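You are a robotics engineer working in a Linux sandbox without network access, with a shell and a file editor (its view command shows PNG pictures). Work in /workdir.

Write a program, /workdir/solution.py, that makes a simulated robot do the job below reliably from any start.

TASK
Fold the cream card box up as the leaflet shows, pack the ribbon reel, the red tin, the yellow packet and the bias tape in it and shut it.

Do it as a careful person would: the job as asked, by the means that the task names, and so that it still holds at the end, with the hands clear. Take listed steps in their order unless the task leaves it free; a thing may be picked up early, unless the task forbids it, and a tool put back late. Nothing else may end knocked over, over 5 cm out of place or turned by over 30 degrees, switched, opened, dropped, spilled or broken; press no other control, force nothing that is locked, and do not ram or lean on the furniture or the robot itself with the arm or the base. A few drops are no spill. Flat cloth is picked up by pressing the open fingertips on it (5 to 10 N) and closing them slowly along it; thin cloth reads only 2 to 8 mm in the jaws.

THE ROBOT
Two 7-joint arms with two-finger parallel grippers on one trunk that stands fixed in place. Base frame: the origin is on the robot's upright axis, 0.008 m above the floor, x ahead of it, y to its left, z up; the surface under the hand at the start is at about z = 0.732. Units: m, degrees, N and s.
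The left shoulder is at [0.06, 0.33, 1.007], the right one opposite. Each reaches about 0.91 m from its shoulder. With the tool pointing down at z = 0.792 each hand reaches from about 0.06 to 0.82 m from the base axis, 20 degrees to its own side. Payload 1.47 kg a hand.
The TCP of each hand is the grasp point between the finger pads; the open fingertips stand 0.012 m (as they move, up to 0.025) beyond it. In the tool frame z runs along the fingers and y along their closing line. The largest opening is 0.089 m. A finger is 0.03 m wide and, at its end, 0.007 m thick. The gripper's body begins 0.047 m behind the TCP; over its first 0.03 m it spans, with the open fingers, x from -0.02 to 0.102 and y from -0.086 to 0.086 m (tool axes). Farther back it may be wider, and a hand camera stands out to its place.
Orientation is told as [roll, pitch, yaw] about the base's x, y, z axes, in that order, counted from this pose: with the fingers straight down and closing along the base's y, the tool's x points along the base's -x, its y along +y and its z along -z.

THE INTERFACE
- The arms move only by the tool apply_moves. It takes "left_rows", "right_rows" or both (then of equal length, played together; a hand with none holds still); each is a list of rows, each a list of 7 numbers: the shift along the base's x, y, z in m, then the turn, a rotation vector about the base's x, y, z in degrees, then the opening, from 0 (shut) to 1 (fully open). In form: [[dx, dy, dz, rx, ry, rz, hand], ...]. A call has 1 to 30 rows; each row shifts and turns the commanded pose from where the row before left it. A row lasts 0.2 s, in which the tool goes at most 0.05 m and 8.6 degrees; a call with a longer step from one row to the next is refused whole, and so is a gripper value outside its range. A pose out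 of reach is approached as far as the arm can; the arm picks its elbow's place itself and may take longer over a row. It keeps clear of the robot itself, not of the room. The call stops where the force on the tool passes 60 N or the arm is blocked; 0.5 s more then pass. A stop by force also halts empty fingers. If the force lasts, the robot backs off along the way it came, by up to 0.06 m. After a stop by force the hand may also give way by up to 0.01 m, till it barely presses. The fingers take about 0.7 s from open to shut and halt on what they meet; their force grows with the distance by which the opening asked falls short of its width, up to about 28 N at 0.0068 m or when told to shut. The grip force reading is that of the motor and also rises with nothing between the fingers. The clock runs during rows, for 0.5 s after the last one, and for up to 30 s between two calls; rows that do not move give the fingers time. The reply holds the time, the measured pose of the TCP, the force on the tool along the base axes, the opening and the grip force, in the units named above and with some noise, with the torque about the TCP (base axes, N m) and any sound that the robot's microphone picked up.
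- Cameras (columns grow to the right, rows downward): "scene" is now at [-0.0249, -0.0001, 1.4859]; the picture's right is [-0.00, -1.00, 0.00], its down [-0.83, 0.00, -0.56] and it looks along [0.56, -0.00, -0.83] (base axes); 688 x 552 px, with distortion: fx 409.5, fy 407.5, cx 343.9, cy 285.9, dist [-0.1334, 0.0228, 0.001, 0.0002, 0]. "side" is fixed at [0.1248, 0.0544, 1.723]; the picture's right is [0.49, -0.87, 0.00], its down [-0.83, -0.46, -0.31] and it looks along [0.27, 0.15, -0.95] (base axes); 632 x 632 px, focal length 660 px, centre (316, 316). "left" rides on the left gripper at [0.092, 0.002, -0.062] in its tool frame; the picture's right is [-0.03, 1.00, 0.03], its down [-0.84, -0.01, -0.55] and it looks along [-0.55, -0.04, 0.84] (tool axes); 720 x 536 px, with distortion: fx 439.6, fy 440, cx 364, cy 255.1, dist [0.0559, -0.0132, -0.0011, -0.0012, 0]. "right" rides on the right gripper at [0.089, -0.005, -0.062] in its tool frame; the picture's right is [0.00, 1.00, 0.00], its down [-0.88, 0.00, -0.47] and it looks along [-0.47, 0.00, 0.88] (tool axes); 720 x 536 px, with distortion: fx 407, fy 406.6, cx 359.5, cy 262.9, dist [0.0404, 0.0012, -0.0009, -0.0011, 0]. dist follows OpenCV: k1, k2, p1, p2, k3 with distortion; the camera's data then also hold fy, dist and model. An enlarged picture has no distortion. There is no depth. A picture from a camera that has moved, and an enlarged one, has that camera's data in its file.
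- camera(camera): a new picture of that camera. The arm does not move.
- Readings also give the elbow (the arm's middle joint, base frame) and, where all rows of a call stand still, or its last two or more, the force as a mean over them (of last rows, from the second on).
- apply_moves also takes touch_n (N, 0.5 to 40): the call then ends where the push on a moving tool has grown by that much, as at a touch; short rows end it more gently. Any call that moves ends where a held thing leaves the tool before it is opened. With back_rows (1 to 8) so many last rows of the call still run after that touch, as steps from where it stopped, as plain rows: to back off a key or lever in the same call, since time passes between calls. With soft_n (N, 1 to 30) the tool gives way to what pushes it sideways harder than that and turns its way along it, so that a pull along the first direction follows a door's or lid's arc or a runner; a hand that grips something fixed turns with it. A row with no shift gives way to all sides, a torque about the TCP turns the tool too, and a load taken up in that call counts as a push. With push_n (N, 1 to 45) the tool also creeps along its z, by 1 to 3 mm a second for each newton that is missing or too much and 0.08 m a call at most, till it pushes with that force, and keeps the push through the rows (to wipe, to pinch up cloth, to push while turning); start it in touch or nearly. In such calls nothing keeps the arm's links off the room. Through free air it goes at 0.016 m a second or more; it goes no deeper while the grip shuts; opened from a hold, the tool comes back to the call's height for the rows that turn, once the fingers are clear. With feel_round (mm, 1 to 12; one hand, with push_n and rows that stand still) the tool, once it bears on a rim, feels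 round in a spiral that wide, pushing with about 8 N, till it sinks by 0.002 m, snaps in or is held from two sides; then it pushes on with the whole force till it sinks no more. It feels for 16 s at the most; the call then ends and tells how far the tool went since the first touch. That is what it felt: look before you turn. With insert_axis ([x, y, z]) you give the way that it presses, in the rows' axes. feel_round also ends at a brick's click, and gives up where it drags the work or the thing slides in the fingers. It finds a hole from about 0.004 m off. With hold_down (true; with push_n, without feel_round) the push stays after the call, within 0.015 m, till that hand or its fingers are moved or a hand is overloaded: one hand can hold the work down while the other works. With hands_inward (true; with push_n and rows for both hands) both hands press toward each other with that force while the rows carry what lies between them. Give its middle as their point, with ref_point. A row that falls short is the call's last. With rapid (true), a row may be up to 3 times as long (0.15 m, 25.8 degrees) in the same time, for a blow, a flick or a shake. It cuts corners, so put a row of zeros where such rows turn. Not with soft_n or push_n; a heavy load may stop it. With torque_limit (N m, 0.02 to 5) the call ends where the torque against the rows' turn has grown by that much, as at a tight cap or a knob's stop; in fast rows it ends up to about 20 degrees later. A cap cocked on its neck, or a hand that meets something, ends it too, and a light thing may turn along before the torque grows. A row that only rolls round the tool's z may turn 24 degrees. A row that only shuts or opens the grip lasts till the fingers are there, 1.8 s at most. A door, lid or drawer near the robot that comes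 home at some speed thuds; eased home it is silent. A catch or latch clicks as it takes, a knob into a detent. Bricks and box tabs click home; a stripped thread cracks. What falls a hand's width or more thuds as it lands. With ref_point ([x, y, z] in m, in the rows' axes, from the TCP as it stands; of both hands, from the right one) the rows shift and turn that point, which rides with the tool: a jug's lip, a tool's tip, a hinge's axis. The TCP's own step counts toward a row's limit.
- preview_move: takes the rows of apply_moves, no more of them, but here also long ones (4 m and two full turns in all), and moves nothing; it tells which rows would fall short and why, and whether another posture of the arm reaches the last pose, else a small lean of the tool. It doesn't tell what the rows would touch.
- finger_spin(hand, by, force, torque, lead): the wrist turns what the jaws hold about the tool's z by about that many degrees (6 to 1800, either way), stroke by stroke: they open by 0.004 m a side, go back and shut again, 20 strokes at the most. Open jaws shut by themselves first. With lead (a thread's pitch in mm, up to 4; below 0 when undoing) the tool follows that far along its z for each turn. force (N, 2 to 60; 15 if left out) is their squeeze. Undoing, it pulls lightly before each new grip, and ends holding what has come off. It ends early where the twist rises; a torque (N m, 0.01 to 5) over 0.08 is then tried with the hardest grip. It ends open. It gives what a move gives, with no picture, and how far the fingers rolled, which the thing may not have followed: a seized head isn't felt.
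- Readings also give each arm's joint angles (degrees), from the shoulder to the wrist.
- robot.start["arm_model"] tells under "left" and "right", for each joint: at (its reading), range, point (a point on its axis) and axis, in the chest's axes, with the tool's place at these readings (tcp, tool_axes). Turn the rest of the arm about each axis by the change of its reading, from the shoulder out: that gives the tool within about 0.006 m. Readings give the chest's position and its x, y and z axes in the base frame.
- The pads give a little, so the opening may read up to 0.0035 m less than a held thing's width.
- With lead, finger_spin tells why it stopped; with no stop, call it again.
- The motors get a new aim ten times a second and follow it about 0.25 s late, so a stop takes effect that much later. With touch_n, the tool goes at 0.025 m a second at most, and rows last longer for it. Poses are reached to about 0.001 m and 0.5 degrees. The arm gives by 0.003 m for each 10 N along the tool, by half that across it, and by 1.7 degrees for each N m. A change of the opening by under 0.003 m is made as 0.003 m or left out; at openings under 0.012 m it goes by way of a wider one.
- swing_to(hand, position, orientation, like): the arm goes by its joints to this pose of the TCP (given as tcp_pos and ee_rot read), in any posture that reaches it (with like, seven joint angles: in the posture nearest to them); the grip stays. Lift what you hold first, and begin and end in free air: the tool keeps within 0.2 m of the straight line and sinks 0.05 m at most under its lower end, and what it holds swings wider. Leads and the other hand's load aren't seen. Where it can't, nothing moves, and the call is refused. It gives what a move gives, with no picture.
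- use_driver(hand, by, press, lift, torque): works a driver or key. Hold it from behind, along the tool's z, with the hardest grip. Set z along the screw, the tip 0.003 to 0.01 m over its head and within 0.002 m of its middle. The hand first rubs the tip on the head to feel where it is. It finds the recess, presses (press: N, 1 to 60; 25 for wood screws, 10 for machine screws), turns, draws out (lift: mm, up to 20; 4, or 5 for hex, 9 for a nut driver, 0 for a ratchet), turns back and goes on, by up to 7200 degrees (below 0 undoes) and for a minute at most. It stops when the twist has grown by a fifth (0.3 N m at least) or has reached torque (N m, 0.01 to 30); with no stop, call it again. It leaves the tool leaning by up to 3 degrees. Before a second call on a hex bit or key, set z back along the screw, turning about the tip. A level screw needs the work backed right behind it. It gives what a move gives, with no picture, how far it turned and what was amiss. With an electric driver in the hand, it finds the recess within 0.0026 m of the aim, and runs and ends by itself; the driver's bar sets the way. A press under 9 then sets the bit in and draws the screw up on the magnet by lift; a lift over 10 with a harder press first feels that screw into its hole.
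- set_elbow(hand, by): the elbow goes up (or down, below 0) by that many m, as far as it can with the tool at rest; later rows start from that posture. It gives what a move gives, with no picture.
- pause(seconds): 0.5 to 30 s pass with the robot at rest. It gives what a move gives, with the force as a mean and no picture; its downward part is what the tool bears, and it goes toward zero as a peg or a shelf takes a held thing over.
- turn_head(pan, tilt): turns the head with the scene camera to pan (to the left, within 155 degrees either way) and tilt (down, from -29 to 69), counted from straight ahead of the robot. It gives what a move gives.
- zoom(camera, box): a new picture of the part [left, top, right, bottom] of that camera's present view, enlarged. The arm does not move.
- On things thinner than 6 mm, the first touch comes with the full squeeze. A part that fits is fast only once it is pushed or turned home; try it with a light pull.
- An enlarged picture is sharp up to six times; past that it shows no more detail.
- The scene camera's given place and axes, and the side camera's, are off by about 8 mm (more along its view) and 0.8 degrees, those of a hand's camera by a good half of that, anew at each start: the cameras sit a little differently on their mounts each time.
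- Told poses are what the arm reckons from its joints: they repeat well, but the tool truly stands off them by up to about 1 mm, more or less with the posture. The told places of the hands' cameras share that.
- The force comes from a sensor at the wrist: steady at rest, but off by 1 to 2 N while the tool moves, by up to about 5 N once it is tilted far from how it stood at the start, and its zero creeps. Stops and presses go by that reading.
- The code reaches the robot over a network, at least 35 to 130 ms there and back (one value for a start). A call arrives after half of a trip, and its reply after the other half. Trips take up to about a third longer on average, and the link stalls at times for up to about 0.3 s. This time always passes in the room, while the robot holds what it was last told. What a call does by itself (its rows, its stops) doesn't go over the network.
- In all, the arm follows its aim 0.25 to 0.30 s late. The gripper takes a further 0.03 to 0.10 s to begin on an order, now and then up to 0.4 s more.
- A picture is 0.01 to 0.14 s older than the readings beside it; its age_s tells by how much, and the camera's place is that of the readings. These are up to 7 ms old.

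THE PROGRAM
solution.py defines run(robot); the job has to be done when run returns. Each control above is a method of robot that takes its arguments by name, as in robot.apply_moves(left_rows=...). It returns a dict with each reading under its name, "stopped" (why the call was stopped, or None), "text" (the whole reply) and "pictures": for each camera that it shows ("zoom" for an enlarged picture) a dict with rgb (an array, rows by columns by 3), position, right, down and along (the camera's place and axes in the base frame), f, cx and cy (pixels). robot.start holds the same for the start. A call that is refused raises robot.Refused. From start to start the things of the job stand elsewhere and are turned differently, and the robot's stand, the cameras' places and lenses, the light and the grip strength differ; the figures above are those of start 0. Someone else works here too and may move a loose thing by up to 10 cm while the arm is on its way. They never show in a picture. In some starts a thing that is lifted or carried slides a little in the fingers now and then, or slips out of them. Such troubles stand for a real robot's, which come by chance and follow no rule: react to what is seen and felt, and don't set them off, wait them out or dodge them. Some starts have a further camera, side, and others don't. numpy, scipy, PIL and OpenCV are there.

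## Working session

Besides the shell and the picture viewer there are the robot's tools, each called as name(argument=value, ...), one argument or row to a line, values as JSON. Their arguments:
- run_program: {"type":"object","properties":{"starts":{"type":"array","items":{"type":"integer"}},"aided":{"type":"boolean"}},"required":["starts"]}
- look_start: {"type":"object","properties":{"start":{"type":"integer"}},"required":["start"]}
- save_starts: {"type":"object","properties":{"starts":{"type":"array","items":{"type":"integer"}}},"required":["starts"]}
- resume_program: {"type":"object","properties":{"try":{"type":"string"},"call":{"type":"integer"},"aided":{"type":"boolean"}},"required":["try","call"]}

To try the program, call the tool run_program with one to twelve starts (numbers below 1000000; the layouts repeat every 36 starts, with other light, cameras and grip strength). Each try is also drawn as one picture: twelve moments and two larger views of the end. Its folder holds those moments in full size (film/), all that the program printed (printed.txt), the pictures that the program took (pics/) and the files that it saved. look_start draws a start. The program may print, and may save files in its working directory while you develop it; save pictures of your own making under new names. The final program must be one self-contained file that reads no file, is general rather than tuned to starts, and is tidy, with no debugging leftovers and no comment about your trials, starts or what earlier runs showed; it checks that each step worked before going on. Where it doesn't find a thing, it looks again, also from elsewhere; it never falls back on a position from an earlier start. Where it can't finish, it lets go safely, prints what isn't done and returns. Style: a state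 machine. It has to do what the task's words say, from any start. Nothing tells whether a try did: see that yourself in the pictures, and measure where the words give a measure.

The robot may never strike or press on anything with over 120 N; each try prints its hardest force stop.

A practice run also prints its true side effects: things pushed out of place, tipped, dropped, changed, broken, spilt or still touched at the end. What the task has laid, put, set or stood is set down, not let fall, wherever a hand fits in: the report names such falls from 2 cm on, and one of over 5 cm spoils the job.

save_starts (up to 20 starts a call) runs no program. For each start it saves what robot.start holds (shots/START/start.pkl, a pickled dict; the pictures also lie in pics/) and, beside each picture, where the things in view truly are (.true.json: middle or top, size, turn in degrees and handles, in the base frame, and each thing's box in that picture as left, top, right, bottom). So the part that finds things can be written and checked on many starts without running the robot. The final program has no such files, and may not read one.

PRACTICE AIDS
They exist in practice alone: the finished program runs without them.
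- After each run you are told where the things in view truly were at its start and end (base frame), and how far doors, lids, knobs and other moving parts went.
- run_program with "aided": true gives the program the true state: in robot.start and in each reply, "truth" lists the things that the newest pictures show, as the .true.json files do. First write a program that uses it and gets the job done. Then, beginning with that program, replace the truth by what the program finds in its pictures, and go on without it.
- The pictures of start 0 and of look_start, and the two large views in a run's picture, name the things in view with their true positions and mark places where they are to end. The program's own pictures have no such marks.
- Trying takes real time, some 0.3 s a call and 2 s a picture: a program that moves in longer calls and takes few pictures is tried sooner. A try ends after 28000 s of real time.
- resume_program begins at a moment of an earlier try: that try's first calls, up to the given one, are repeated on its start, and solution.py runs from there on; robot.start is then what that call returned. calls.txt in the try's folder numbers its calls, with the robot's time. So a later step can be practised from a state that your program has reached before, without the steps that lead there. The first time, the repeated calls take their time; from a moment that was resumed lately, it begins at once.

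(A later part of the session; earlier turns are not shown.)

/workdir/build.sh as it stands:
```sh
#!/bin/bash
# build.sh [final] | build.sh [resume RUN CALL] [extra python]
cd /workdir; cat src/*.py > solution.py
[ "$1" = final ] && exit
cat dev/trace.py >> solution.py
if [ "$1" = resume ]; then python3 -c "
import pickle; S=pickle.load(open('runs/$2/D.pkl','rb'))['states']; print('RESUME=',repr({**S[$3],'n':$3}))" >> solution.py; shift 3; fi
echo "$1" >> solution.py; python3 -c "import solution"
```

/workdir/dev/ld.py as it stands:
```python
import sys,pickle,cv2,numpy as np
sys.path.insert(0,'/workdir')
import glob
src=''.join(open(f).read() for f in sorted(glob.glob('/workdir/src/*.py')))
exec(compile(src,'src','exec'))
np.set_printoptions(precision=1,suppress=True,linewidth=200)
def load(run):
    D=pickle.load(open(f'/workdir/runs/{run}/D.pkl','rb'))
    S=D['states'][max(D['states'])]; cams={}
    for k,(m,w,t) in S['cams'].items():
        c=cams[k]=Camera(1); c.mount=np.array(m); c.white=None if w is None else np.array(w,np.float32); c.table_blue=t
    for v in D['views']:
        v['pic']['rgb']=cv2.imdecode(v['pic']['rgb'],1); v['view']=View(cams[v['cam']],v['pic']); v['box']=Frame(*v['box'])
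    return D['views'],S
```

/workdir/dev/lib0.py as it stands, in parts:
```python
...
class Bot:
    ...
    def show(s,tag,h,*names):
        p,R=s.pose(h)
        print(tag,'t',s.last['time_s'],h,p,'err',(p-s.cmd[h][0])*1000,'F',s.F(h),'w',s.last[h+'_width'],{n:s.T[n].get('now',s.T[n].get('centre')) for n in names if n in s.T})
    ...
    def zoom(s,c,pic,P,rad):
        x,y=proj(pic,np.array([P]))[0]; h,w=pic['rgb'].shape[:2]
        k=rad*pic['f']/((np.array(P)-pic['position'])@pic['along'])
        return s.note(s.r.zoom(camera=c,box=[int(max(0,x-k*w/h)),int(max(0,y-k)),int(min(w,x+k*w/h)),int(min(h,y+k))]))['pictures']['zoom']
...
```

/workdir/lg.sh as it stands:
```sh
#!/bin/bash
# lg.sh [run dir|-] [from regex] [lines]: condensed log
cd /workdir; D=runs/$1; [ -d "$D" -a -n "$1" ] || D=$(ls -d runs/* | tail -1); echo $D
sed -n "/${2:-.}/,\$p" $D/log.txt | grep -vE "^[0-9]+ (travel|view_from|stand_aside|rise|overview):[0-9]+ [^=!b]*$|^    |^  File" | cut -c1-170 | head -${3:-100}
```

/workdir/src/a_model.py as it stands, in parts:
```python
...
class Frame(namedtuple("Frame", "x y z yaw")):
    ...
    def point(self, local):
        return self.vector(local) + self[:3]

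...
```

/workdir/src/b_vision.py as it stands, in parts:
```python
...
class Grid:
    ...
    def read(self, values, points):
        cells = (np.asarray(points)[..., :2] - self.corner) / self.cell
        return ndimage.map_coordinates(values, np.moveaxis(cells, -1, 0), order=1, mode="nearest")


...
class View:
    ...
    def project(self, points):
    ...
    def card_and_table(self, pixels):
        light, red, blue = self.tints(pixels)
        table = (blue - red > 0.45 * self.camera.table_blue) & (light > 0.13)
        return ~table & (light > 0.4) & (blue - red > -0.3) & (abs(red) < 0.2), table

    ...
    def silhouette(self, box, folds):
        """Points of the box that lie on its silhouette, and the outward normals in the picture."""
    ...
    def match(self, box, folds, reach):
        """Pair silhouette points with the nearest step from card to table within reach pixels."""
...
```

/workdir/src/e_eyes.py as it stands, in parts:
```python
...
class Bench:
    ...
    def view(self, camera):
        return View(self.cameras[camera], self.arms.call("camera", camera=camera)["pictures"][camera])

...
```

```bash
cd /workdir && ./lg.sh 059_start16 "== front_ears" 24 | cut -c1-260; ./lg.sh 059_start33 "== sides" 100 | grep -E "brace|pause|!!|take_|box\(" | head -24; grep -h brace runs/059*/log.txt | awk '{print $3,$5}' | tr '\n' ' '
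```

```text
runs/059_start16
== front_ears call 108 t 236.7
  # sight_box 549.2,92.7,742.7,0.3 n108 share 0.40 doubt 0.7 err(0.8,0.3,0.7)
113 brace:989  l(-1.6,44.9,7.7) w0.0 F(-5.0,-1.1,39.6)
114 travel:630  r(-0.5,-130.9,177.3) w88.8 F(0.0,0.1,-0.3) box(0.8,0.3,-0.3,0.0)
  # sight_box 549.5,92.9,742.7,0.3 n64 share 0.23 doubt 0.6 err(0.5,0.1,-0.3)
118 fold_ear:1078  r(57.9,-103.7,17.2) w0.0 F(-0.1,-0.7,-0.1) Sr=88 EFr=76
119 fold_ear:1080  r(86.8,-48.9,21.7) w60.5 F(-0.3,0.1,0.2) Sr=82 EFr=144
120 fold_ear:1082  r(86.9,-48.7,21.6) w11.9 F(-0.2,-0.0,0.1) Sr=85 EFr=172 !!stopped in row 6 (right hand): the held thing left the tool; the commanded pose is now the me
121 fold_ear:1083  r(86.5,-98.4,99.3) w59.7 F(0.1,0.1,0.0) EFr=92
  # sight_box 550.0,92.6,742.7,0.2 n83 share 0.31 doubt 0.8 err(-0.0,0.4,-0.2)
  # measure_fold 96 (0.62/0.04)
124 travel:630  r(-138.7,-133.6,105.5) w0.0 F(0.2,0.1,-0.1) box(-0.0,-0.6,-0.2,0.0)
126 fold_ear:1078  r(-58.0,-103.1,17.4) w0.0 F(-0.1,-0.5,-0.2) Sl=88 EFl=77 box(1.0,-0.6,0.8,0.0)
127 fold_ear:1080  r(-86.3,-47.5,22.7) w59.9 F(0.4,0.1,0.0) Sl=82 EFl=147 box(1.0,0.4,0.8,0.0)
128 fold_ear:1082  r(-86.1,-47.5,23.1) w11.1 F(1.6,0.2,0.4) Sl=86 EFl=172 box(-0.0,-0.6,0.8,0.0)
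129 fold_ear:1083  r(-87.4,-97.7,100.1) w59.9 F(0.0,0.2,-0.2) Sl=84 EFl=92
  # sight_box 549.3,91.4,742.7,0.3 n93 share 0.35 doubt 1.4 err(0.7,0.6,0.7)
  # measure_fold 96 (0.50/0.04)
== front_wall call 131 t 285.9
132 brace:989  l(-1.7,42.9,8.2) w0.0 F(-0.1,1.4,3.1) box(0.7,0.6,0.7,0.0)
135 pry:1022  r(-2.9,-138.2,1.9) w88.8 F(0.1,-2.8,-0.1) box(0.7,9.6,-0.3,0.0)
136 pry:1030  r(-6.0,-109.4,43.3) w88.8 F(0.0,0.1,-0.2) box(-0.2,23.6,-0.3,0.0)
137 pry:1031  r(0.1,-152.2,23.3) w88.8 F(-0.3,0.6,-0.2)
138 front_wall:1143  r(0.6,-54.2,92.3) w88.8 F(-0.0,0.3,-0.1)
80 brace:989  r(-0.2,-32.3,9.0) w0.0 F(-5.0,-2.6,43.4)
83 brace:989  r(0.1,-32.7,8.9) w0.0 F(-10.2,-2.9,43.9)
87 pry:1030  l(75.9,40.3,39.2) w89.3 F(12.0,2.4,6.6) Sr=46 box(-0.4,0.0,1.7,0.0)
89 fold_up:1054  l(39.0,38.3,44.9) w88.8 F(3.3,-2.3,-2.7) Sr=94 box(0.4,1.2,1.7,0.0)
91 fold_up:1065 pause l(7.8,37.9,26.6) w89.3 F(8.1,-0.8,10.1) r(0.4,-32.1,9.2) w0.0 F(-9.5,-1.1,42.8) Sr=147 EFr=-29 EBr=-29
96 brace:989  r(0.4,-32.5,9.2) w0.0 F(1.8,-1.4,41.5) box(1.2,0.7,0.1,0.0)
99 pry:1022  l(-91.6,38.8,2.3) w89.3 F(-10.3,1.8,0.4) box(3.3,0.0,-0.9,0.0)
100 pry:1030  l(-71.6,39.3,41.0) w89.3 F(-8.6,2.6,4.0) Sl=48 box(4.4,-0.8,-1.9,0.0)
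104 fold_up:1065 pause l(-6.0,34.5,29.3) w89.3 F(-3.2,-4.7,10.8) r(2.5,-33.4,9.1) w0.0 F(4.8,-0.8,40.2) EFl=-21 EBl=-21
108 travel:630  l(138.8,133.5,105.8) w0.0 F(0.3,-0.1,-0.1) box(0.6,-0.0,-0.1,0.0)
112 fold_ear:1082  l(87.1,47.8,22.8) w10.9 F(-0.1,0.1,0.9) Sr=86 EBr=172 box(1.6,0.2,-0.1,0.0) !!stopped in row 6 (left hand): the held thing left the tool; the commanded
113 fold_ear:1083  l(86.0,98.5,99.4) w59.9 F(0.0,0.0,-0.1) Sr=84 EBr=92 box(2.6,0.3,-0.1,0.0)
116 travel:630  l(-138.6,133.1,105.1) w0.0 F(0.2,0.0,0.1) box(1.0,0.7,0.4,0.0)
118 fold_ear:1078  l(-57.9,104.0,17.7) w0.0 F(-0.9,2.3,-0.4) Sl=91 EBl=44 box(14.1,-10.1,-6.6,0.0)
119 fold_ear:1080  l(-87.0,48.9,22.7) w59.6 F(-2.1,2.1,0.7) Sl=99 EBl=21 B=-2 box(26.1,-20.1,-14.6,0.0)
120 fold_ear:1082  l(-86.9,48.6,22.7) w12.0 F(0.1,-0.1,0.1) Sl=85 B=-0 box(25.0,-19.3,-14.6,0.0)
121 fold_ear:1083  l(-86.9,98.4,101.1) w59.9 F(0.2,0.0,0.0) box(27.1,-20.0,-16.6,0.0)
122 travel:630  l(-0.5,129.8,178.6) w88.8 F(0.1,0.0,0.2) box(27.1,-20.0,-17.6,0.0)
124 travel:630  l(-0.1,129.8,178.5) w88.8 F(0.3,0.1,0.3) box(2.4,1.6,0.1,0.0)
r(-3.1,-30.4,7.4) F(-3.1,-6.2,39.2) r(-2.9,-30.3,7.5) F(-7.7,-5.8,39.1) r(-2.3,-30.7,7.5) F(1.2,-5.9,40.2) r(-2.1,-30.7,8.6) F(-2.3,-4.7,41.5) r(-2.1,-30.7,8.6) F(-7.4,-4.8,43.1) r(-1.5,-30.5,8.6) F(2.6,-4.2,43.4) l(0.6,45.0,7.8) F(-10.5,10.8,61.0) r(-2.0,-30.3,8.3) F(-2.8,-6.0,39.8) r(-1.8,-30.9,8.3) F(-7.9,-6.1,40.2) r(-2.6,-30.9,8.3) F(2.7,-5.7,40.6) l(-1.6,44.9,7.7) F(-5.0,-1.1,39.6) l(-1.7,42.9,8.2) F(-0.1,1.4,3.1) r(-2.6,-31.1,8.0) F(-2.6,-7.2,38.3) r(-2.7,-31.7,8.0) F(-7.0,-6.3,38.5) r(-1.8,-32.0,8.3) F(2.0,-5.1,38.7) l(-2.6,44.6,7.2) F(-2.0,3.0,37.9) l(-2.6,44.6,7.1) F(0.3,5.6,36.9) l(-2.6,43.8,7.6) F(1.3,-6.1,34.3) r(-1.3,166.1,8.1) F(-4.0,-4.4,38.5) r(-1.1,166.1,8.1) F(-9.3,-4.2,38.2) r(-0.7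,166.3,8.3) F(0.8,-2.5,38.3) r(-2.1,144.6,8.3) F(-5.2,-4.5,38.7) r(-2.0,144.9,8.2) F(-4.8,-8.1,38.5) r(-1.3,-67.1,64.7) F(-3.5,0.2,21.7) r(0.0,-30.8,9.6) F(-5.3,-4.1,43.2) r(-0.1,-30.8,9.6) F(-9.5,-2.5,43.0) r(-0.5,-31.1,9.6) F(-0.5,-3.9,43.1) l(-1.9,44.3,7.2) F(-4.0,2.7,38.2) l(-2.1,44.6,7.1) F(-3.2,6.0,38.1) l(-1.7,44.2,7.2) F(-2.7,-3.5,38.3) r(-0.8,167.4,9.5) F(-4.1,-3.1,38.4) r(-0.3,167.4,9.6) F(-8.9,-2.4,37.2) r(-0.4,167.6,9.6) F(1.9,-2.8,37.8) r(-0.6,145.2,9.5) F(-4.2,-3.0,37.1) r(-0.6,145.1,9.4) F(-4.4,-7.3,37.1) r(-0.9,-65.7,65.0) F(0.0,-1.3,18.0) r(-1.1,-30.6,9.2) F(-3.4,-6.1,45.5) r(-1.2,-31.0,9.1) F(-9.2,-6.0,45.8) r(-1.0,-30.7,9.2) F(1.0,-5.3,44.9) r(0.3,-31.6,8.4) F(-4.0,-0.4,38.3) r(0.2,-32.1,8.4) F(-8.9,0.1,38.6) r(0.1,-32.3,8.3) F(1.3,-0.6,37.8) l(-1.0,44.5,7.3) F(-4.2,-1.2,42.3) l(-0.6,44.3,7.3) F(-1.9,4.0,40.8) l(-0.1,44.4,7.3) F(-1.4,-6.4,41.0) r(-0.2,-32.3,9.0) F(-5.0,-2.6,43.4) r(0.1,-32.7,8.9) F(-10.2,-2.9,43.9) r(0.4,-32.5,9.2) F(1.8,-1.4,41.5) 
```

```bash
cd /workdir && cat > dev/show.py <<'E'
exec(open('/workdir/dev/ld.py').read())
from PIL import Image
# show.py run:n ...  (n = -1 for the last)
ims=[]
for a in sys.argv[1:]:
    run,n=a.split(':'); n=int(n); V,S=load(run); v=V[n] if n<0 else [v for v in V if v['n']>=n][0]; view=v['view']
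    rgb=v['pic']['rgb'].copy(); h,w=rgb.shape[:2]; px=np.dstack(np.meshgrid(np.arange(w),np.arange(h))).astype(float)
    card,table=view.card_and_table(px); seg=np.dstack([card*255,card*255,table*255]).astype(np.uint8)
    p,_=view.silhouette(v['box'],v['folds']); m=view.match(v['box'],v['folds'],6)
    for q in view.project(v['box'].point(p)): cv2.circle(rgb,tuple(map(int,q)),1,(255,0,0),-1)
    for q in m.found: cv2.circle(rgb,tuple(map(int,q)),2,(0,255,0),-1)
    print(a,v['n'],view.camera.white,view.camera.table_blue,m.share)
    ims.append(np.hstack([cv2.resize(i,(600,447),interpolation=cv2.INTER_AREA) for i in(rgb,seg)]))
Image.fromarray(np.vstack(ims)).save('/workdir/m.png')
E
python3 dev/show.py 059_start27:-1 059_start14:-1
```

```text
059_start27:-1 103 [263.4 246.5 219. ] 0.3598629832267761 0.2575107296137339
059_start14:-1 110 [227.9 213.  197.8] 0.3229728937149048 0.5282051282051282
```

View /workdir/m.png

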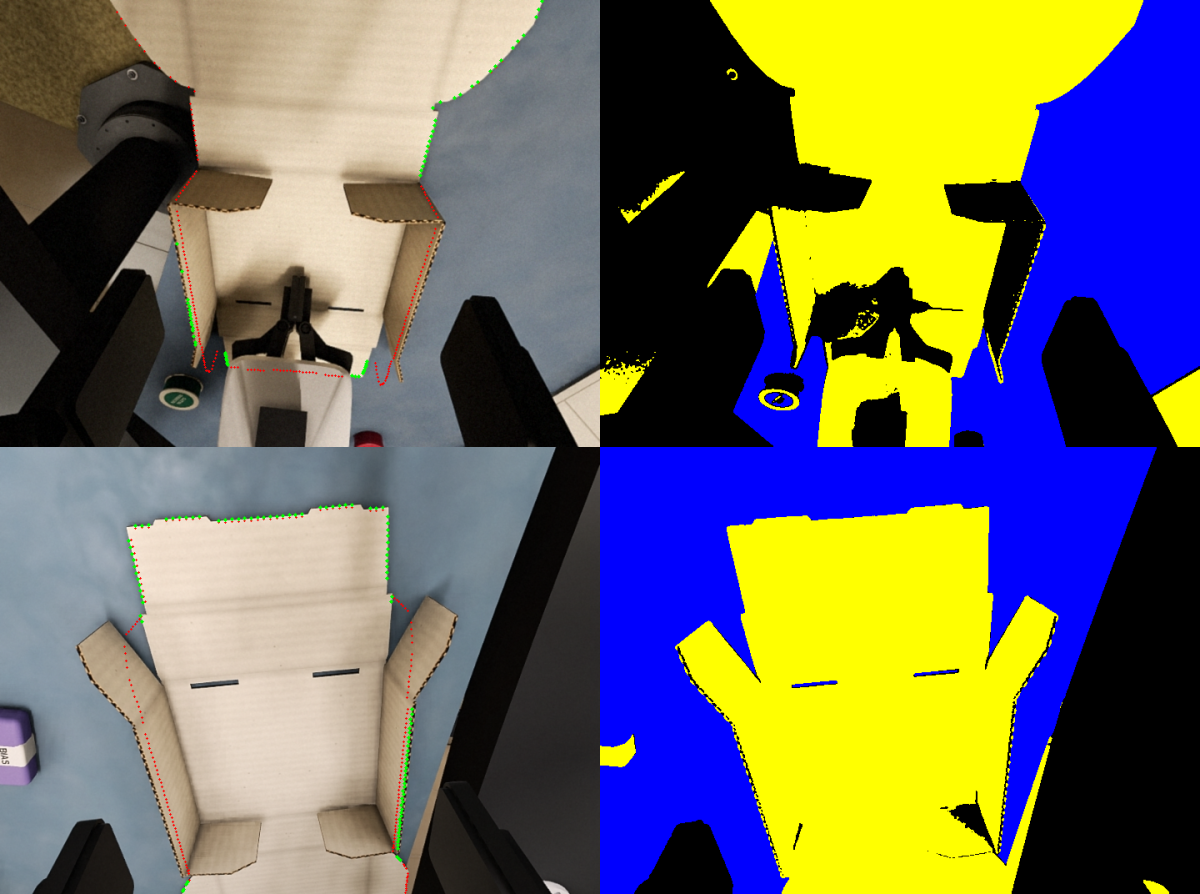

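```bash
cd /workdir && for r in 059_start22 059_start21 058_start3; do ./lg.sh $r "== front_wall" 18 | grep -v "brace\|=="; done; cat > solution.py <<'E'
def run(robot):
    import sys; sys.stdout=open('log.txt','w',buffering=1)
    for w in (46,42,39,36,33,30,27):
        r=robot.apply_moves(right_rows=[[0,0,0,0,0,0,w/88.9]]*3)
        print(w,r['right_width'],r['right_grasp_force'],r.get('heard'),r['stopped'])
E
```

```text
runs/059_start22
95 pry:1022  r(-1.0,-145.9,2.2) w88.8 F(0.5,-9.8,2.0)
96 pry:1030  r(-1.1,-119.7,47.9) w89.2 F(0.4,-8.4,8.3) T=12 I=49
97 pry:1031  r(0.1,-154.3,23.0) w88.8 F(0.1,-0.7,0.4) T=-0 I=20
98 front_wall:1143  r(-0.5,-55.6,92.0) w88.8 F(0.3,-1.7,1.3) F=57 T=10 I=41
99 front_wall:1146  r(-0.9,-137.6,59.7) w88.3 F(-0.3,-0.4,-0.1) F=24 T=1 I=21
102 inner_wall:1168  r(30.5,-66.0,105.9) w89.2 F(-1.4,-2.3,2.8) EFl=93 F=91 T=13 I=46
103 inner_wall:1170  r(30.6,-27.9,95.3) w89.2 F(0.1,-1.7,2.4) EFr=99 EFl=105 T=18 I=54
104 inner_wall:1171  r(30.3,-30.9,95.1) w89.2 F(-0.9,0.1,3.2) EFr=92 EFl=90 F=89 I=56
106 inner_wall:1173  r(29.9,-50.6,45.6) w88.3 F(1.0,8.3,3.9) Sr=88 Sl=88 EFr=90 F=90 T=15 I=134 box(-0.7,-0.7,-0.3,0.0)
107 inner_wall:1174  r(31.1,-60.7,41.4) w88.8 F(1.6,15.7,3.7) T=45 I=127
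108 inner_wall:1175  r(31.2,-64.1,30.5) w89.2 F(-0.3,10.5,30.6) T=82 I=98 !!heard: click, click
109 inner_wall:1176  r(31.8,-55.2,95.3) w88.8 F(-0.2,-0.9,-0.1) T=81
110 unload:993  l(-0.6,44.4,8.2) w0.0 F(-0.0,0.5,1.5)
runs/059_start21
138 pry:1022  r(0.5,-147.6,1.2) w89.2 F(-0.3,-15.5,3.0)
139 pry:1030  r(0.3,-121.9,46.0) w89.2 F(2.0,-7.1,7.4) T=13 I=49
140 pry:1031  r(1.0,-152.0,24.4) w88.8 F(0.0,0.4,-0.1) T=1 I=21
141 front_wall:1143  r(0.9,-53.6,93.0) w88.8 F(-0.3,-1.6,1.5) F=60 T=10 I=40
142 front_wall:1146  r(0.1,-136.3,60.9) w88.8 F(0.0,0.0,0.0) F=26 T=1 I=21
145 inner_wall:1168  r(31.4,-67.5,105.7) w89.6 F(-1.3,-1.3,2.7) EFr=94 F=91 T=13 I=46
146 inner_wall:1170  r(32.2,-29.4,95.3) w89.2 F(-0.2,-1.0,1.9) EFr=106 EFl=105 T=17 I=55
147 inner_wall:1171  r(31.8,-32.6,95.9) w89.2 F(-0.7,1.1,2.9) EFr=92 EFl=94 I=56
149 inner_wall:1173  r(31.1,-51.2,45.7) w89.2 F(2.3,8.0,1.8) Sr=87 Sl=87 EFr=90 EFl=90 T=19 I=131
150 inner_wall:1174  r(32.1,-66.3,39.3) w89.6 F(-0.1,10.6,2.3) T=58 I=121
151 inner_wall:1175  r(31.1,-65.7,29.8) w89.6 F(-0.9,9.0,36.5) Sr=89 Sl=89 T=86 I=94 !!heard: click, click
152 inner_wall:1175  r(31.1,-65.8,29.8) w89.6 F(-0.9,9.0,36.4)
153 inner_wall:1176  r(32.2,-56.2,95.2) w88.8 F(0.0,0.3,-0.3)
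154 unload:993  l(-2.2,45.2,7.8) w0.0 F(-0.6,0.3,3.0) box(0.1,0.3,0.4,0.0)
runs/058_start3
122 pry:994  r(0.1,-148.4,1.4) w89.2 F(0.3,-14.4,1.0)
123 pry:1002  r(0.1,-121.3,48.3) w89.2 F(0.9,-7.0,6.9) T=16 I=46
124 pry:1003  r(0.7,-153.6,23.6) w88.9 F(0.0,0.3,0.4) T=3 I=19
125 front_wall:1114  r(1.0,-54.8,93.4) w88.9 F(-0.2,-1.3,2.5) F=60 T=12 I=36
126 front_wall:1115  r(1.0,-136.8,61.3) w88.9 F(0.2,0.6,0.1) F=26 T=3 I=19
129 inner_wall:1137  r(-30.8,-66.7,105.0) w89.2 F(1.0,-1.4,2.7) EFr=95 EFl=95 F=91 T=16 I=43
130 inner_wall:1139  r(-33.3,-30.0,95.6) w89.6 F(0.2,0.5,2.4) EFr=100 EFl=101 T=20 I=53
131 inner_wall:1140  r(-33.1,-35.3,95.0) w89.2 F(0.5,1.2,2.7) EFr=92 EFl=92 F=88 I=58
133 inner_wall:1142  r(-35.3,-55.9,43.6) w89.6 F(-0.8,9.0,2.8) Sr=89 Sl=89 EFr=90 EFl=90 F=90 T=24 I=134
134 inner_wall:1143  r(-35.0,-67.3,38.9) w89.2 F(-2.6,11.9,2.0) T=58 I=121
135 inner_wall:1144  r(-35.7,-66.9,31.0) w90.6 F(4.0,15.6,35.8) T=88 I=93 box(-0.1,-2.0,0.4,0.0) !!heard: click, click
136 inner_wall:1144  r(-35.7,-66.9,30.9) w90.6 F(4.1,15.6,35.7)
137 inner_wall:1145  r(-33.1,-65.8,39.2) w88.9 F(0.2,0.7,0.2) T=86 !!stopped in row 8 (right hand): the held thing left the tool; the commanded pose is now the measured o
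138 take_stop:593  l(-0.4,44.0,7.6) w0.0 F(0.6,-7.8,40.6)
```

resume_program(
  try="059_start10",
  call=38,
)

```text
start 10: the program ran to its end; ended at 76 s after 7 calls; force stops 0; side effects: notion hooks broken; notion hooks is still touched; picture: runs/060_start10/film.png
truly, at the start (base frame, m): cream card box middle [0.545, 0.136, 0.747], turned 18.0 degrees; ribbon reel middle [0.525, -0.153, 0.756], turned -79.0 degrees; cream card box inside top [0.545, 0.137, 0.748], turned 18.0 degrees; red tin middle [0.72, -0.007, 0.754], turned 127.0 degrees; yellow packet middle [0.461, -0.083, 0.754], turned 128.0 degrees; bias tape middle [0.592, -0.175, 0.755], turned -145.0 degrees; cream card box left side middle [0.438, 0.1, 0.747], turned to -0.0 degrees (shut 90.0, open 0.0); cream card box left back ear middle [0.404, 0.202, 0.747], turned to 0.0 degrees (shut 90.0, open 0.0); cream card box left front ear middle [0.472, -0.002, 0.747], turned to -0.0 degrees (shut 90.0, open 0.0); cream card box inner wall middle [0.598, -0.023, 0.747], turned to -0.0 degrees (shut 90.0, open 0.0); cream card box back wall middle [0.511, 0.238, 0.747], turned to -0.0 degrees (shut 90.0, open 0.0); cream card box wall top middle [0.589, 0.005, 0.747], turned to -0.0 degrees (shut 90.0, open 0.0); cream card box left lid wing middle [0.381, 0.307, 0.747], turned to 0.0 degrees (shut 90.0, open 0.0); cream card box front wall middle [0.58, 0.033, 0.747], turned to -0.0 degrees (shut 90.0, open 0.0); cream card box lid middle [0.479, 0.336, 0.747], turned to 0.0 degrees (shut 90.0, open 0.0); cream card box right side middle [0.653, 0.171, 0.747], turned to -0.0 degrees (shut 90.0, open 0.0)
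truly, at the end (base frame, m): cream card box middle [0.546, 0.136, 0.747], turned 18.0 degrees; ribbon reel middle [0.525, -0.153, 0.756], turned -79.0 degrees; cream card box inside top [0.545, 0.137, 0.748], turned 18.0 degrees; red tin middle [0.681, -0.135, 0.754], turned 127.0 degrees; yellow packet middle [0.462, -0.082, 0.754], turned 128.0 degrees; bias tape middle [0.592, -0.175, 0.755], turned -145.0 degrees; cream card box left front ear middle [0.472, -0.002, 0.747], turned to 0.0 degrees (shut 90.0, open 0.0); cream card box inner wall middle [0.598, -0.023, 0.747], turned to -0.0 degrees (shut 90.0, open 0.0); cream card box wall top middle [0.589, 0.005, 0.747], turned to -0.0 degrees (shut 90.0, open 0.0); cream card box front wall middle [0.58, 0.033, 0.747], turned to 0.0 degrees (shut 90.0, open 0.0); cream card box left side middle [0.438, 0.1, 0.747], turned to 0.0 degrees (shut 90.0, open 0.0); cream card box right front ear middle [0.687, 0.069, 0.747], turned to 0.0 degrees (shut 90.0, open 0.0); cream card box left back ear middle [0.404, 0.202, 0.747], turned to 0.0 degrees (shut 90.0, open 0.0); cream card box right side middle [0.653, 0.171, 0.747], turned to 0.0 degrees (shut 90.0, open 0.0); cream card box lid flap middle [0.448, 0.429, 0.747], turned to 0.0 degrees (shut 90.0, open 0.0); cream card box back wall middle [0.511, 0.238, 0.747], turned to 0.0 degrees (shut 90.0, open 0.0)
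truly, parts that move: cream card box left side turns from 90 (shut) to 0 (open) degrees: -0 at the start, -0 to -0 on the way, 0 at the end; cream card box left back ear turns from 90 (shut) to 0 (open) degrees: 0 at the start, 0 to 0 on the way, 0 at the end; cream card box left front ear turns from 90 (shut) to 0 (open) degrees: -0 at the start, -0 to -0 on the way, 0 at the end; cream card box inner wall turns from 90 (shut) to 0 (open) degrees: -0 at the start, -0 to -0 on the way, -0 at the end; cream card box back wall turns from 90 (shut) to 0 (open) degrees: -0 at the start, -0 to -0 on the way, 0 at the end; cream card box wall top turns from 90 (shut) to 0 (open) degrees: -0 at the start, -0 to -0 on the way, -0 at the end; cream card box left lid wing turns from 90 (shut) to 0 (open) degrees: 0 at the start, 0 to 0 on the way, 0 at the end; cream card box front wall turns from 90 (shut) to 0 (open) degrees: -0 at the start, -0 to -0 on the way, 0 at the end
```

```bash
cd /workdir && cat runs/060*/log.txt; python3 - <<'E'
import pickle
for s in (10,22,21,33,16):
    D=pickle.load(open(f'/workdir/runs/059_start{s}/D.pkl','rb')); print(s,D['views'][-1]['truth']['yellow packet']['size'],D['views'][-1]['truth']['bias tape']['size'])
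E
grep -h "pick:1300" runs/059_start{22,21,33,16}/log.txt
```

```text
46 0.0458 0.1 None None
42 0.042 0.1 None None
39 0.0388 0.0 None None
36 0.036 0.1 None None
33 0.0343 3.1 None None
30 0.0325 11.6 None None
27 0.0304 13.0 crack None
10 [0.054, 0.035, 0.017] [0.072, 0.035, 0.019]
22 [0.059, 0.038, 0.016] [0.068, 0.033, 0.017]
21 [0.06, 0.039, 0.016] [0.069, 0.034, 0.019]
33 [0.06, 0.039, 0.016] [0.074, 0.036, 0.017]
16 [0.058, 0.037, 0.016] [0.067, 0.033, 0.019]
184 pick:1300  r(-122.8,-200.8,4.3) w51.9 F(0.5,0.1,0.0)
199 pick:1300  r(37.4,-190.9,3.6) w33.2 F(0.3,-0.4,-0.1)
214 pick:1300  r(140.6,-168.3,3.7) w42.8 F(0.6,-0.1,0.1)
229 pick:1300  r(-59.6,-180.4,3.9) w37.2 F(0.8,-0.6,-0.3)
25 pick:1300  r(-155.4,-179.1,4.2) w33.5 F(-0.0,0.3,0.3)
39 pick:1300  r(-216.5,-109.5,3.9) w37.6 F(0.1,0.1,0.1)
228 pick:1300  r(-141.4,-77.3,4.1) w50.4 F(-0.2,0.3,0.2)
243 pick:1300  r(-122.7,-170.0,3.7) w33.5 F(-0.3,0.2,0.3)
258 pick:1300  r(65.6,-161.8,4.1) w47.2 F(-0.2,0.3,0.3)
273 pick:1300  r(-21.2,-178.2,2.8) w37.2 F(-0.3,0.0,0.3)
25 pick:1300  r(-69.8,-220.5,4.2) w46.5 F(0.2,-0.2,0.5)
39 pick:1300  r(-155.5,-194.7,4.0) w41.7 F(0.2,-0.1,0.1)
53 pick:1300  r(-120.0,-322.3,4.3) w36.4 F(0.1,-0.4,0.9)
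24 pick:1300  r(-68.8,-258.4,3.9) w43.2 F(0.1,0.0,0.1)
38 pick:1300  r(39.7,-245.6,4.1) w34.0 F(0.0,-0.1,0.5)
```

```bash
cd /workdir; ./build.sh resume 059_start3 129 "ONCE(); STOP='place_tray'; MAX_ROWS=3"
```

```text
(no output)
```

resume_program(
  try="059_start3",
  call=129,
  aided=true,
)

```text
start 3: the program ran to its end; ended at 362 s after 60 calls; force stops 0; side effects: none; picture: runs/061_start3/film.png
truly, at the start (base frame, m): cream card box middle [0.369, 0.229, 0.733], turned -16.0 degrees; ribbon reel middle [0.29, -0.122, 0.741], turned 103.0 degrees; cream card box inside top [0.37, 0.23, 0.734], turned -16.0 degrees; red tin middle [0.473, -0.182, 0.74], turned -79.0 degrees; yellow packet middle [0.356, -0.061, 0.74], turned 173.0 degrees; bias tape middle [0.263, -0.006, 0.74], turned 80.0 degrees; cream card box right front ear middle [0.447, 0.093, 0.733], turned to -0.0 degrees (shut 90.0, open 0.0); cream card box inner wall middle [0.321, 0.068, 0.733], turned to -0.0 degrees (shut 90.0, open 0.0); cream card box wall top middle [0.33, 0.096, 0.733], turned to -0.0 degrees (shut 90.0, open 0.0); cream card box right side middle [0.478, 0.196, 0.733], turned to -0.0 degrees (shut 90.0, open 0.0); cream card box front wall middle [0.338, 0.125, 0.733], turned to -0.0 degrees (shut 90.0, open 0.0); cream card box back wall middle [0.4, 0.332, 0.733], turned to -0.0 degrees (shut 90.0, open 0.0); cream card box right back ear middle [0.508, 0.3, 0.733], turned to 0.0 degrees (shut 90.0, open 0.0); cream card box left side middle [0.261, 0.261, 0.733], turned to -0.0 degrees (shut 90.0, open 0.0); cream card box left front ear middle [0.23, 0.158, 0.733], turned to -0.0 degrees (shut 90.0, open 0.0); leaflet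 middle [0.724, 0.185, 0.864], turned -89.0 degrees
truly, at the end (base frame, m): cream card box middle [0.423, 0.211, 0.733], turned 5.0 degrees; ribbon reel middle [0.29, -0.122, 0.741], turned 103.0 degrees; cream card box inside top [0.423, 0.213, 0.734], turned 5.0 degrees; red tin middle [0.473, -0.182, 0.74], turned -79.0 degrees; yellow packet middle [0.356, -0.061, 0.74], turned 173.0 degrees; bias tape middle [0.376, -0.161, 0.74], turned 118.0 degrees; cream card box wall top middle [0.43, 0.133, 0.786], turned to 87.1 degrees (shut 90.0, open 0.0); cream card box inner wall middle [0.43, 0.137, 0.76], turned to 92.1 degrees (shut 90.0, open 0.0); cream card box right front ear middle [0.487, 0.139, 0.759], turned to 89.6 degrees (shut 90.0, open 0.0); cream card box front wall middle [0.431, 0.13, 0.759], turned to 89.5 degrees (shut 90.0, open 0.0); cream card box right side middle [0.509, 0.219, 0.759], turned to 90.2 degrees (shut 90.0, open 0.0); cream card box left front ear middle [0.373, 0.128, 0.759], turned to 89.6 degrees (shut 90.0, open 0.0); cream card box left side middle [0.337, 0.203, 0.759], turned to 89.8 degrees (shut 90.0, open 0.0); cream card box lid middle [0.404, 0.422, 0.733], turned to -0.0 degrees (shut 90.0, open 0.0); cream card box right back ear middle [0.473, 0.294, 0.759], turned to 90.5 degrees (shut 90.0, open 0.0); cream card box left back ear middle [0.359, 0.283, 0.759], turned to 91.8 degrees (shut 90.0, open 0.0)
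truly, parts that move: cream card box right front ear turns from 90 (shut) to 0 (open) degrees: -0 at the start, -30 to 172 on the way, 89.6 at the end; cream card box inner wall turns from 90 (shut) to 0 (open) degrees: -0 at the start, -0 to 134.2 on the way, 92.1 at the end; cream card box wall top turns from 90 (shut) to 0 (open) degrees: -0 at the start, -0 to 87.2 on the way, 87.1 at the end; cream card box right side turns from 90 (shut) to 0 (open) degrees: -0 at the start, -0 to 147.4 on the way, 90.2 at the end; cream card box front wall turns from 90 (shut) to 0 (open) degrees: -0 at the start, -0 to 92.3 on the way, 89.5 at the end; cream card box back wall turns from 90 (shut) to 0 (open) degrees: -0 at the start, -0 to 0.1 on the way, -0 at the end; cream card box right back ear turns from 90 (shut) to 0 (open) degrees: 0 at the start, -29.9 to 170.9 on the way, 90.5 at the end; cream card box left side turns from 90 (shut) to 0 (open) degrees: -0 at the start, -0 to 143.8 on the way, 89.8 at the end
```

```bash
cd /workdir && ./lg.sh - . 60 | cut -d' ' -f1,3- | sed 's/ EF[rl]=[0-9]*//g'
```

```text
runs/061_start3
== call 129 t 287.7
130  r(0.1,-138.4,119.2) w88.9 F(0.1,0.4,0.4) Sr=83 Sl=82 EBr=91 EBl=92 F=26 T=4 I=19 box(0.1,-1.6,-0.2,0.0)
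137  r(32.8,-188.6,87.8) w88.9 F(0.4,-1.6,1.8) T=6 I=23
138  r(31.9,-166.8,103.9) w88.9 F(-0.1,-0.2,0.1) F=39 T=8 I=27
139  r(32.5,-145.4,117.3) w88.9 F(-0.0,-0.5,0.1) F=51
140  r(32.4,-122.4,125.3) w88.9 F(-0.3,-0.9,-0.1) F=64
141  r(32.7,-99.4,126.6) w88.9 F(-0.2,-0.6,0.4) F=76 T=10 I=30
142  r(32.1,-83.0,122.6) w88.9 F(0.7,-0.6,2.0) F=84 I=34
143  r(31.8,-70.5,110.9) w89.2 F(-0.7,-1.1,2.0) F=91 T=14 I=38
144  r(32.1,-66.9,106.9) w89.2 F(-1.2,-0.7,2.8) T=16 I=42
145  r(32.2,-52.5,100.9) w89.2 F(0.2,-1.6,2.1) F=92 T=21 I=48
146  r(32.4,-37.9,97.7) w89.2 F(-0.1,-0.6,2.0)
147  r(32.5,-28.6,96.7) w89.2 F(-0.1,0.1,2.4)
148  r(31.8,-32.7,96.5) w89.2 F(-0.3,1.6,3.4) F=89 I=51
149  l(0.1,44.1,7.2) w0.0 F(-1.2,-6.7,40.9)
150  l(0.1,44.2,7.1) w0.0 F(-1.2,-6.7,40.7)
151  r(31.7,-33.4,89.2) w89.2 F(-0.1,1.5,3.1) F=86 I=64
152  r(31.9,-33.1,78.4) w89.2 F(-0.2,1.3,3.0) I=77
153  r(30.7,-34.7,69.5) w88.9 F(-2.5,2.8,5.8) F=83 T=19 I=87
154  r(29.8,-37.8,61.0) w87.5 F(-3.2,6.5,8.0) Sl=83 T=16 I=95
155  r(30.1,-40.8,56.8) w87.1 F(-2.8,7.5,8.2) I=99
156  r(30.2,-43.9,53.9) w86.8 F(-0.5,10.7,8.1) Sr=85 Sl=85 I=103
157  r(30.2,-47.2,51.3) w86.4 F(-0.2,12.8,8.5) I=107
158  r(30.4,-47.9,50.1) w86.4 F(0.0,14.4,8.5) I=109
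159  r(32.5,-58.6,44.5) w87.8 F(0.2,7.7,4.7) Sr=90 Sl=90 F=90 T=23 I=134
160  r(32.7,-59.4,43.9) w87.8 F(0.6,12.7,6.1) T=26
161  r(33.0,-63.6,42.1) w87.8 F(-0.0,14.2,4.6) T=44 I=127
162  r(33.3,-65.9,41.6) w88.6 F(-0.1,12.8,4.6) T=54 I=123
163  r(33.2,-66.3,41.3) w88.6 F(0.2,11.4,4.7) T=56
164  r(32.4,-66.2,37.4) w87.5 F(-1.8,11.3,6.9) T=58 I=121
165  r(32.5,-66.0,36.4) w87.5 F(-2.1,11.0,11.9)
166  r(32.6,-65.9,35.4) w87.5 F(-1.2,10.2,16.0) T=61 I=118
167  r(32.3,-66.0,32.4) w88.9 F(0.1,11.3,17.1) T=76 I=104
168  r(31.6,-66.1,30.5) w89.9 F(-0.1,9.0,22.7) T=81 I=100 !!heard: click, click
169  r(32.9,-66.3,30.7) w89.2 F(0.1,0.5,3.1) I=98 box(1.0,-2.7,-0.2,0.0) !!stopped in row 3 (right hand): the held thing left the tool; the commanded pose
170  l(1.7,44.2,7.6) w0.0 F(3.0,-4.6,23.4)
171  l(2.0,44.3,7.3) w0.0 F(3.4,-6.6,38.5)
172  r(32.6,-66.1,29.8) w89.2 F(2.2,7.5,30.1) T=86 I=94
173  r(32.6,-66.1,29.6) w89.2 F(2.7,8.0,30.2)
174  r(32.5,-66.1,29.6) w89.2 F(2.7,8.0,30.2)
175  r(32.5,-66.1,29.6) w89.2 F(2.6,8.0,30.2)
176  r(32.5,-66.1,29.6) w89.2 F(2.6,8.0,30.1)
177  r(32.3,-66.1,29.8) w89.2 F(3.3,5.3,16.3)
178  r(31.5,-66.0,30.9) w88.9 F(0.2,1.5,4.3)
179  r(31.5,-63.0,40.7) w88.9 F(0.6,0.3,0.2)
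180  r(31.4,-59.9,53.3) w88.9 F(0.5,0.4,0.1) box(1.1,-1.7,-0.2,0.0)
181  r(31.8,-58.9,66.9) w88.9 F(0.4,0.2,-0.2)
182  r(32.0,-57.6,80.5) w88.9 F(0.5,0.3,0.1)
183  r(32.5,-56.2,93.4) w88.9 F(0.5,0.5,0.1)
184  l(1.2,45.2,7.7) w0.0 F(2.2,-0.5,13.6) box(0.1,-1.6,-0.2,0.0)
185  l(-0.5,45.0,8.0) w0.0 F(0.7,0.9,6.0) box(-0.9,-1.5,-0.2,0.0)
186  l(-1.9,44.5,106.1) w0.0 F(0.1,-0.1,-0.2) box(-2.0,-2.4,-0.2,0.0)
The is folded, packed and shut.
END Sl=90 EBr=90 EBl=92 F=90 T=87 I=92 B=-0 L=-0
```

```bash
cd /workdir && tail -2 runs/061_start3/calls.txt; cat > dev/snap.py <<'E'
def run(robot):
    import numpy as np, cv2
    p=robot.camera(camera='scene')['pictures']['scene']; t=np.array(robot.start[HAND+'_tcp_pos'])-p['position']
    x,y=[p['f']*t@p[k]/(t@p['along'])+p[c] for k,c in(('right','cx'),('down','cy'))]
    z=robot.zoom(camera='scene',box=[int(x-R),int(y-R*.8),int(x+R),int(y+R*.8)])['pictures']['zoom']['rgb']
    ims=[z]+[robot.camera(camera=c)['pictures'][c]['rgb'] for c in('left','right')]
    cv2.imwrite('snap.png',np.hstack([cv2.resize(i,(int(i.shape[1]*420/i.shape[0]),420),interpolation=cv2.INTER_AREA) for i in ims])[...,::-1])
HAND='right'; R=70
E
cp dev/snap.py solution.py
```

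```text
188 360.6 s apply_moves
189 361.5 s apply_moves
```

resume_program(
  try="059_start3",
  call=136,
)

```text
start 3: the program ran to its end; ended at 309 s after 4 calls; force stops 0; side effects: notions box is still touched; notions box inner is still touched; picture: runs/062_start3/film.png
truly, at the start (base frame, m): cream card box middle [0.369, 0.229, 0.733], turned -16.0 degrees; ribbon reel middle [0.29, -0.122, 0.741], turned 103.0 degrees; cream card box inside top [0.37, 0.23, 0.734], turned -16.0 degrees; red tin middle [0.473, -0.182, 0.74], turned -79.0 degrees; yellow packet middle [0.356, -0.061, 0.74], turned 173.0 degrees; bias tape middle [0.263, -0.006, 0.74], turned 80.0 degrees; cream card box right front ear middle [0.447, 0.093, 0.733], turned to -0.0 degrees (shut 90.0, open 0.0); cream card box inner wall middle [0.321, 0.068, 0.733], turned to -0.0 degrees (shut 90.0, open 0.0); cream card box wall top middle [0.33, 0.096, 0.733], turned to -0.0 degrees (shut 90.0, open 0.0); cream card box right side middle [0.478, 0.196, 0.733], turned to -0.0 degrees (shut 90.0, open 0.0); cream card box front wall middle [0.338, 0.125, 0.733], turned to -0.0 degrees (shut 90.0, open 0.0); cream card box back wall middle [0.4, 0.332, 0.733], turned to -0.0 degrees (shut 90.0, open 0.0); cream card box right back ear middle [0.508, 0.3, 0.733], turned to 0.0 degrees (shut 90.0, open 0.0); cream card box left side middle [0.261, 0.261, 0.733], turned to -0.0 degrees (shut 90.0, open 0.0); cream card box left front ear middle [0.23, 0.158, 0.733], turned to -0.0 degrees (shut 90.0, open 0.0); leaflet middle [0.724, 0.185, 0.864], turned -89.0 degrees
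truly, at the end (base frame, m): cream card box middle [0.425, 0.212, 0.733], turned 5.0 degrees; ribbon reel middle [0.29, -0.122, 0.741], turned 103.0 degrees; cream card box inside top [0.425, 0.214, 0.734], turned 5.0 degrees; red tin middle [0.473, -0.182, 0.74], turned -79.0 degrees; yellow packet middle [0.356, -0.061, 0.74], turned 173.0 degrees; bias tape middle [0.376, -0.161, 0.74], turned 118.0 degrees; cream card box inner wall middle [0.431, 0.15, 0.781], turned to 107.3 degrees (shut 90.0, open 0.0); cream card box wall top middle [0.433, 0.126, 0.789], turned to 14.4 degrees (shut 90.0, open 0.0); cream card box front wall middle [0.433, 0.128, 0.759], turned to 84.7 degrees (shut 90.0, open 0.0); cream card box right front ear middle [0.491, 0.139, 0.761], turned to 89.0 degrees (shut 90.0, open 0.0); cream card box back wall middle [0.415, 0.32, 0.733], turned to 0.0 degrees (shut 90.0, open 0.0); cream card box left back ear middle [0.359, 0.283, 0.762], turned to 91.8 degrees (shut 90.0, open 0.0); cream card box right back ear middle [0.477, 0.295, 0.761], turned to 90.6 degrees (shut 90.0, open 0.0); cream card box right side middle [0.513, 0.22, 0.759], turned to 85.7 degrees (shut 90.0, open 0.0); cream card box left front ear middle [0.373, 0.128, 0.762], turned to 88.7 degrees (shut 90.0, open 0.0); cream card box left side middle [0.337, 0.204, 0.759], turned to 85.3 degrees (shut 90.0, open 0.0)
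truly, parts that move: cream card box right front ear turns from 90 (shut) to 0 (open) degrees: -0 at the start, -0 to 108.4 on the way, 89 at the end; cream card box inner wall turns from 90 (shut) to 0 (open) degrees: -0 at the start, -0 to 107.3 on the way, 107.3 at the end; cream card box wall top turns from 90 (shut) to 0 (open) degrees: -0 at the start, -0 to 20.6 on the way, 14.4 at the end; cream card box right side turns from 90 (shut) to 0 (open) degrees: -0 at the start, -0 to 85.7 on the way, 85.7 at the end; cream card box front wall turns from 90 (shut) to 0 (open) degrees: -0 at the start, -0 to 92.2 on the way, 84.7 at the end; cream card box back wall turns from 90 (shut) to 0 (open) degrees: -0 at the start, -0 to -0 on the way, 0 at the end; cream card box right back ear turns from 90 (shut) to 0 (open) degrees: 0 at the start, 0 to 90.6 on the way, 90.6 at the end; cream card box left side turns from 90 (shut) to 0 (open) degrees: -0 at the start, -0 to 85.3 on the way, 85.3 at the end
```

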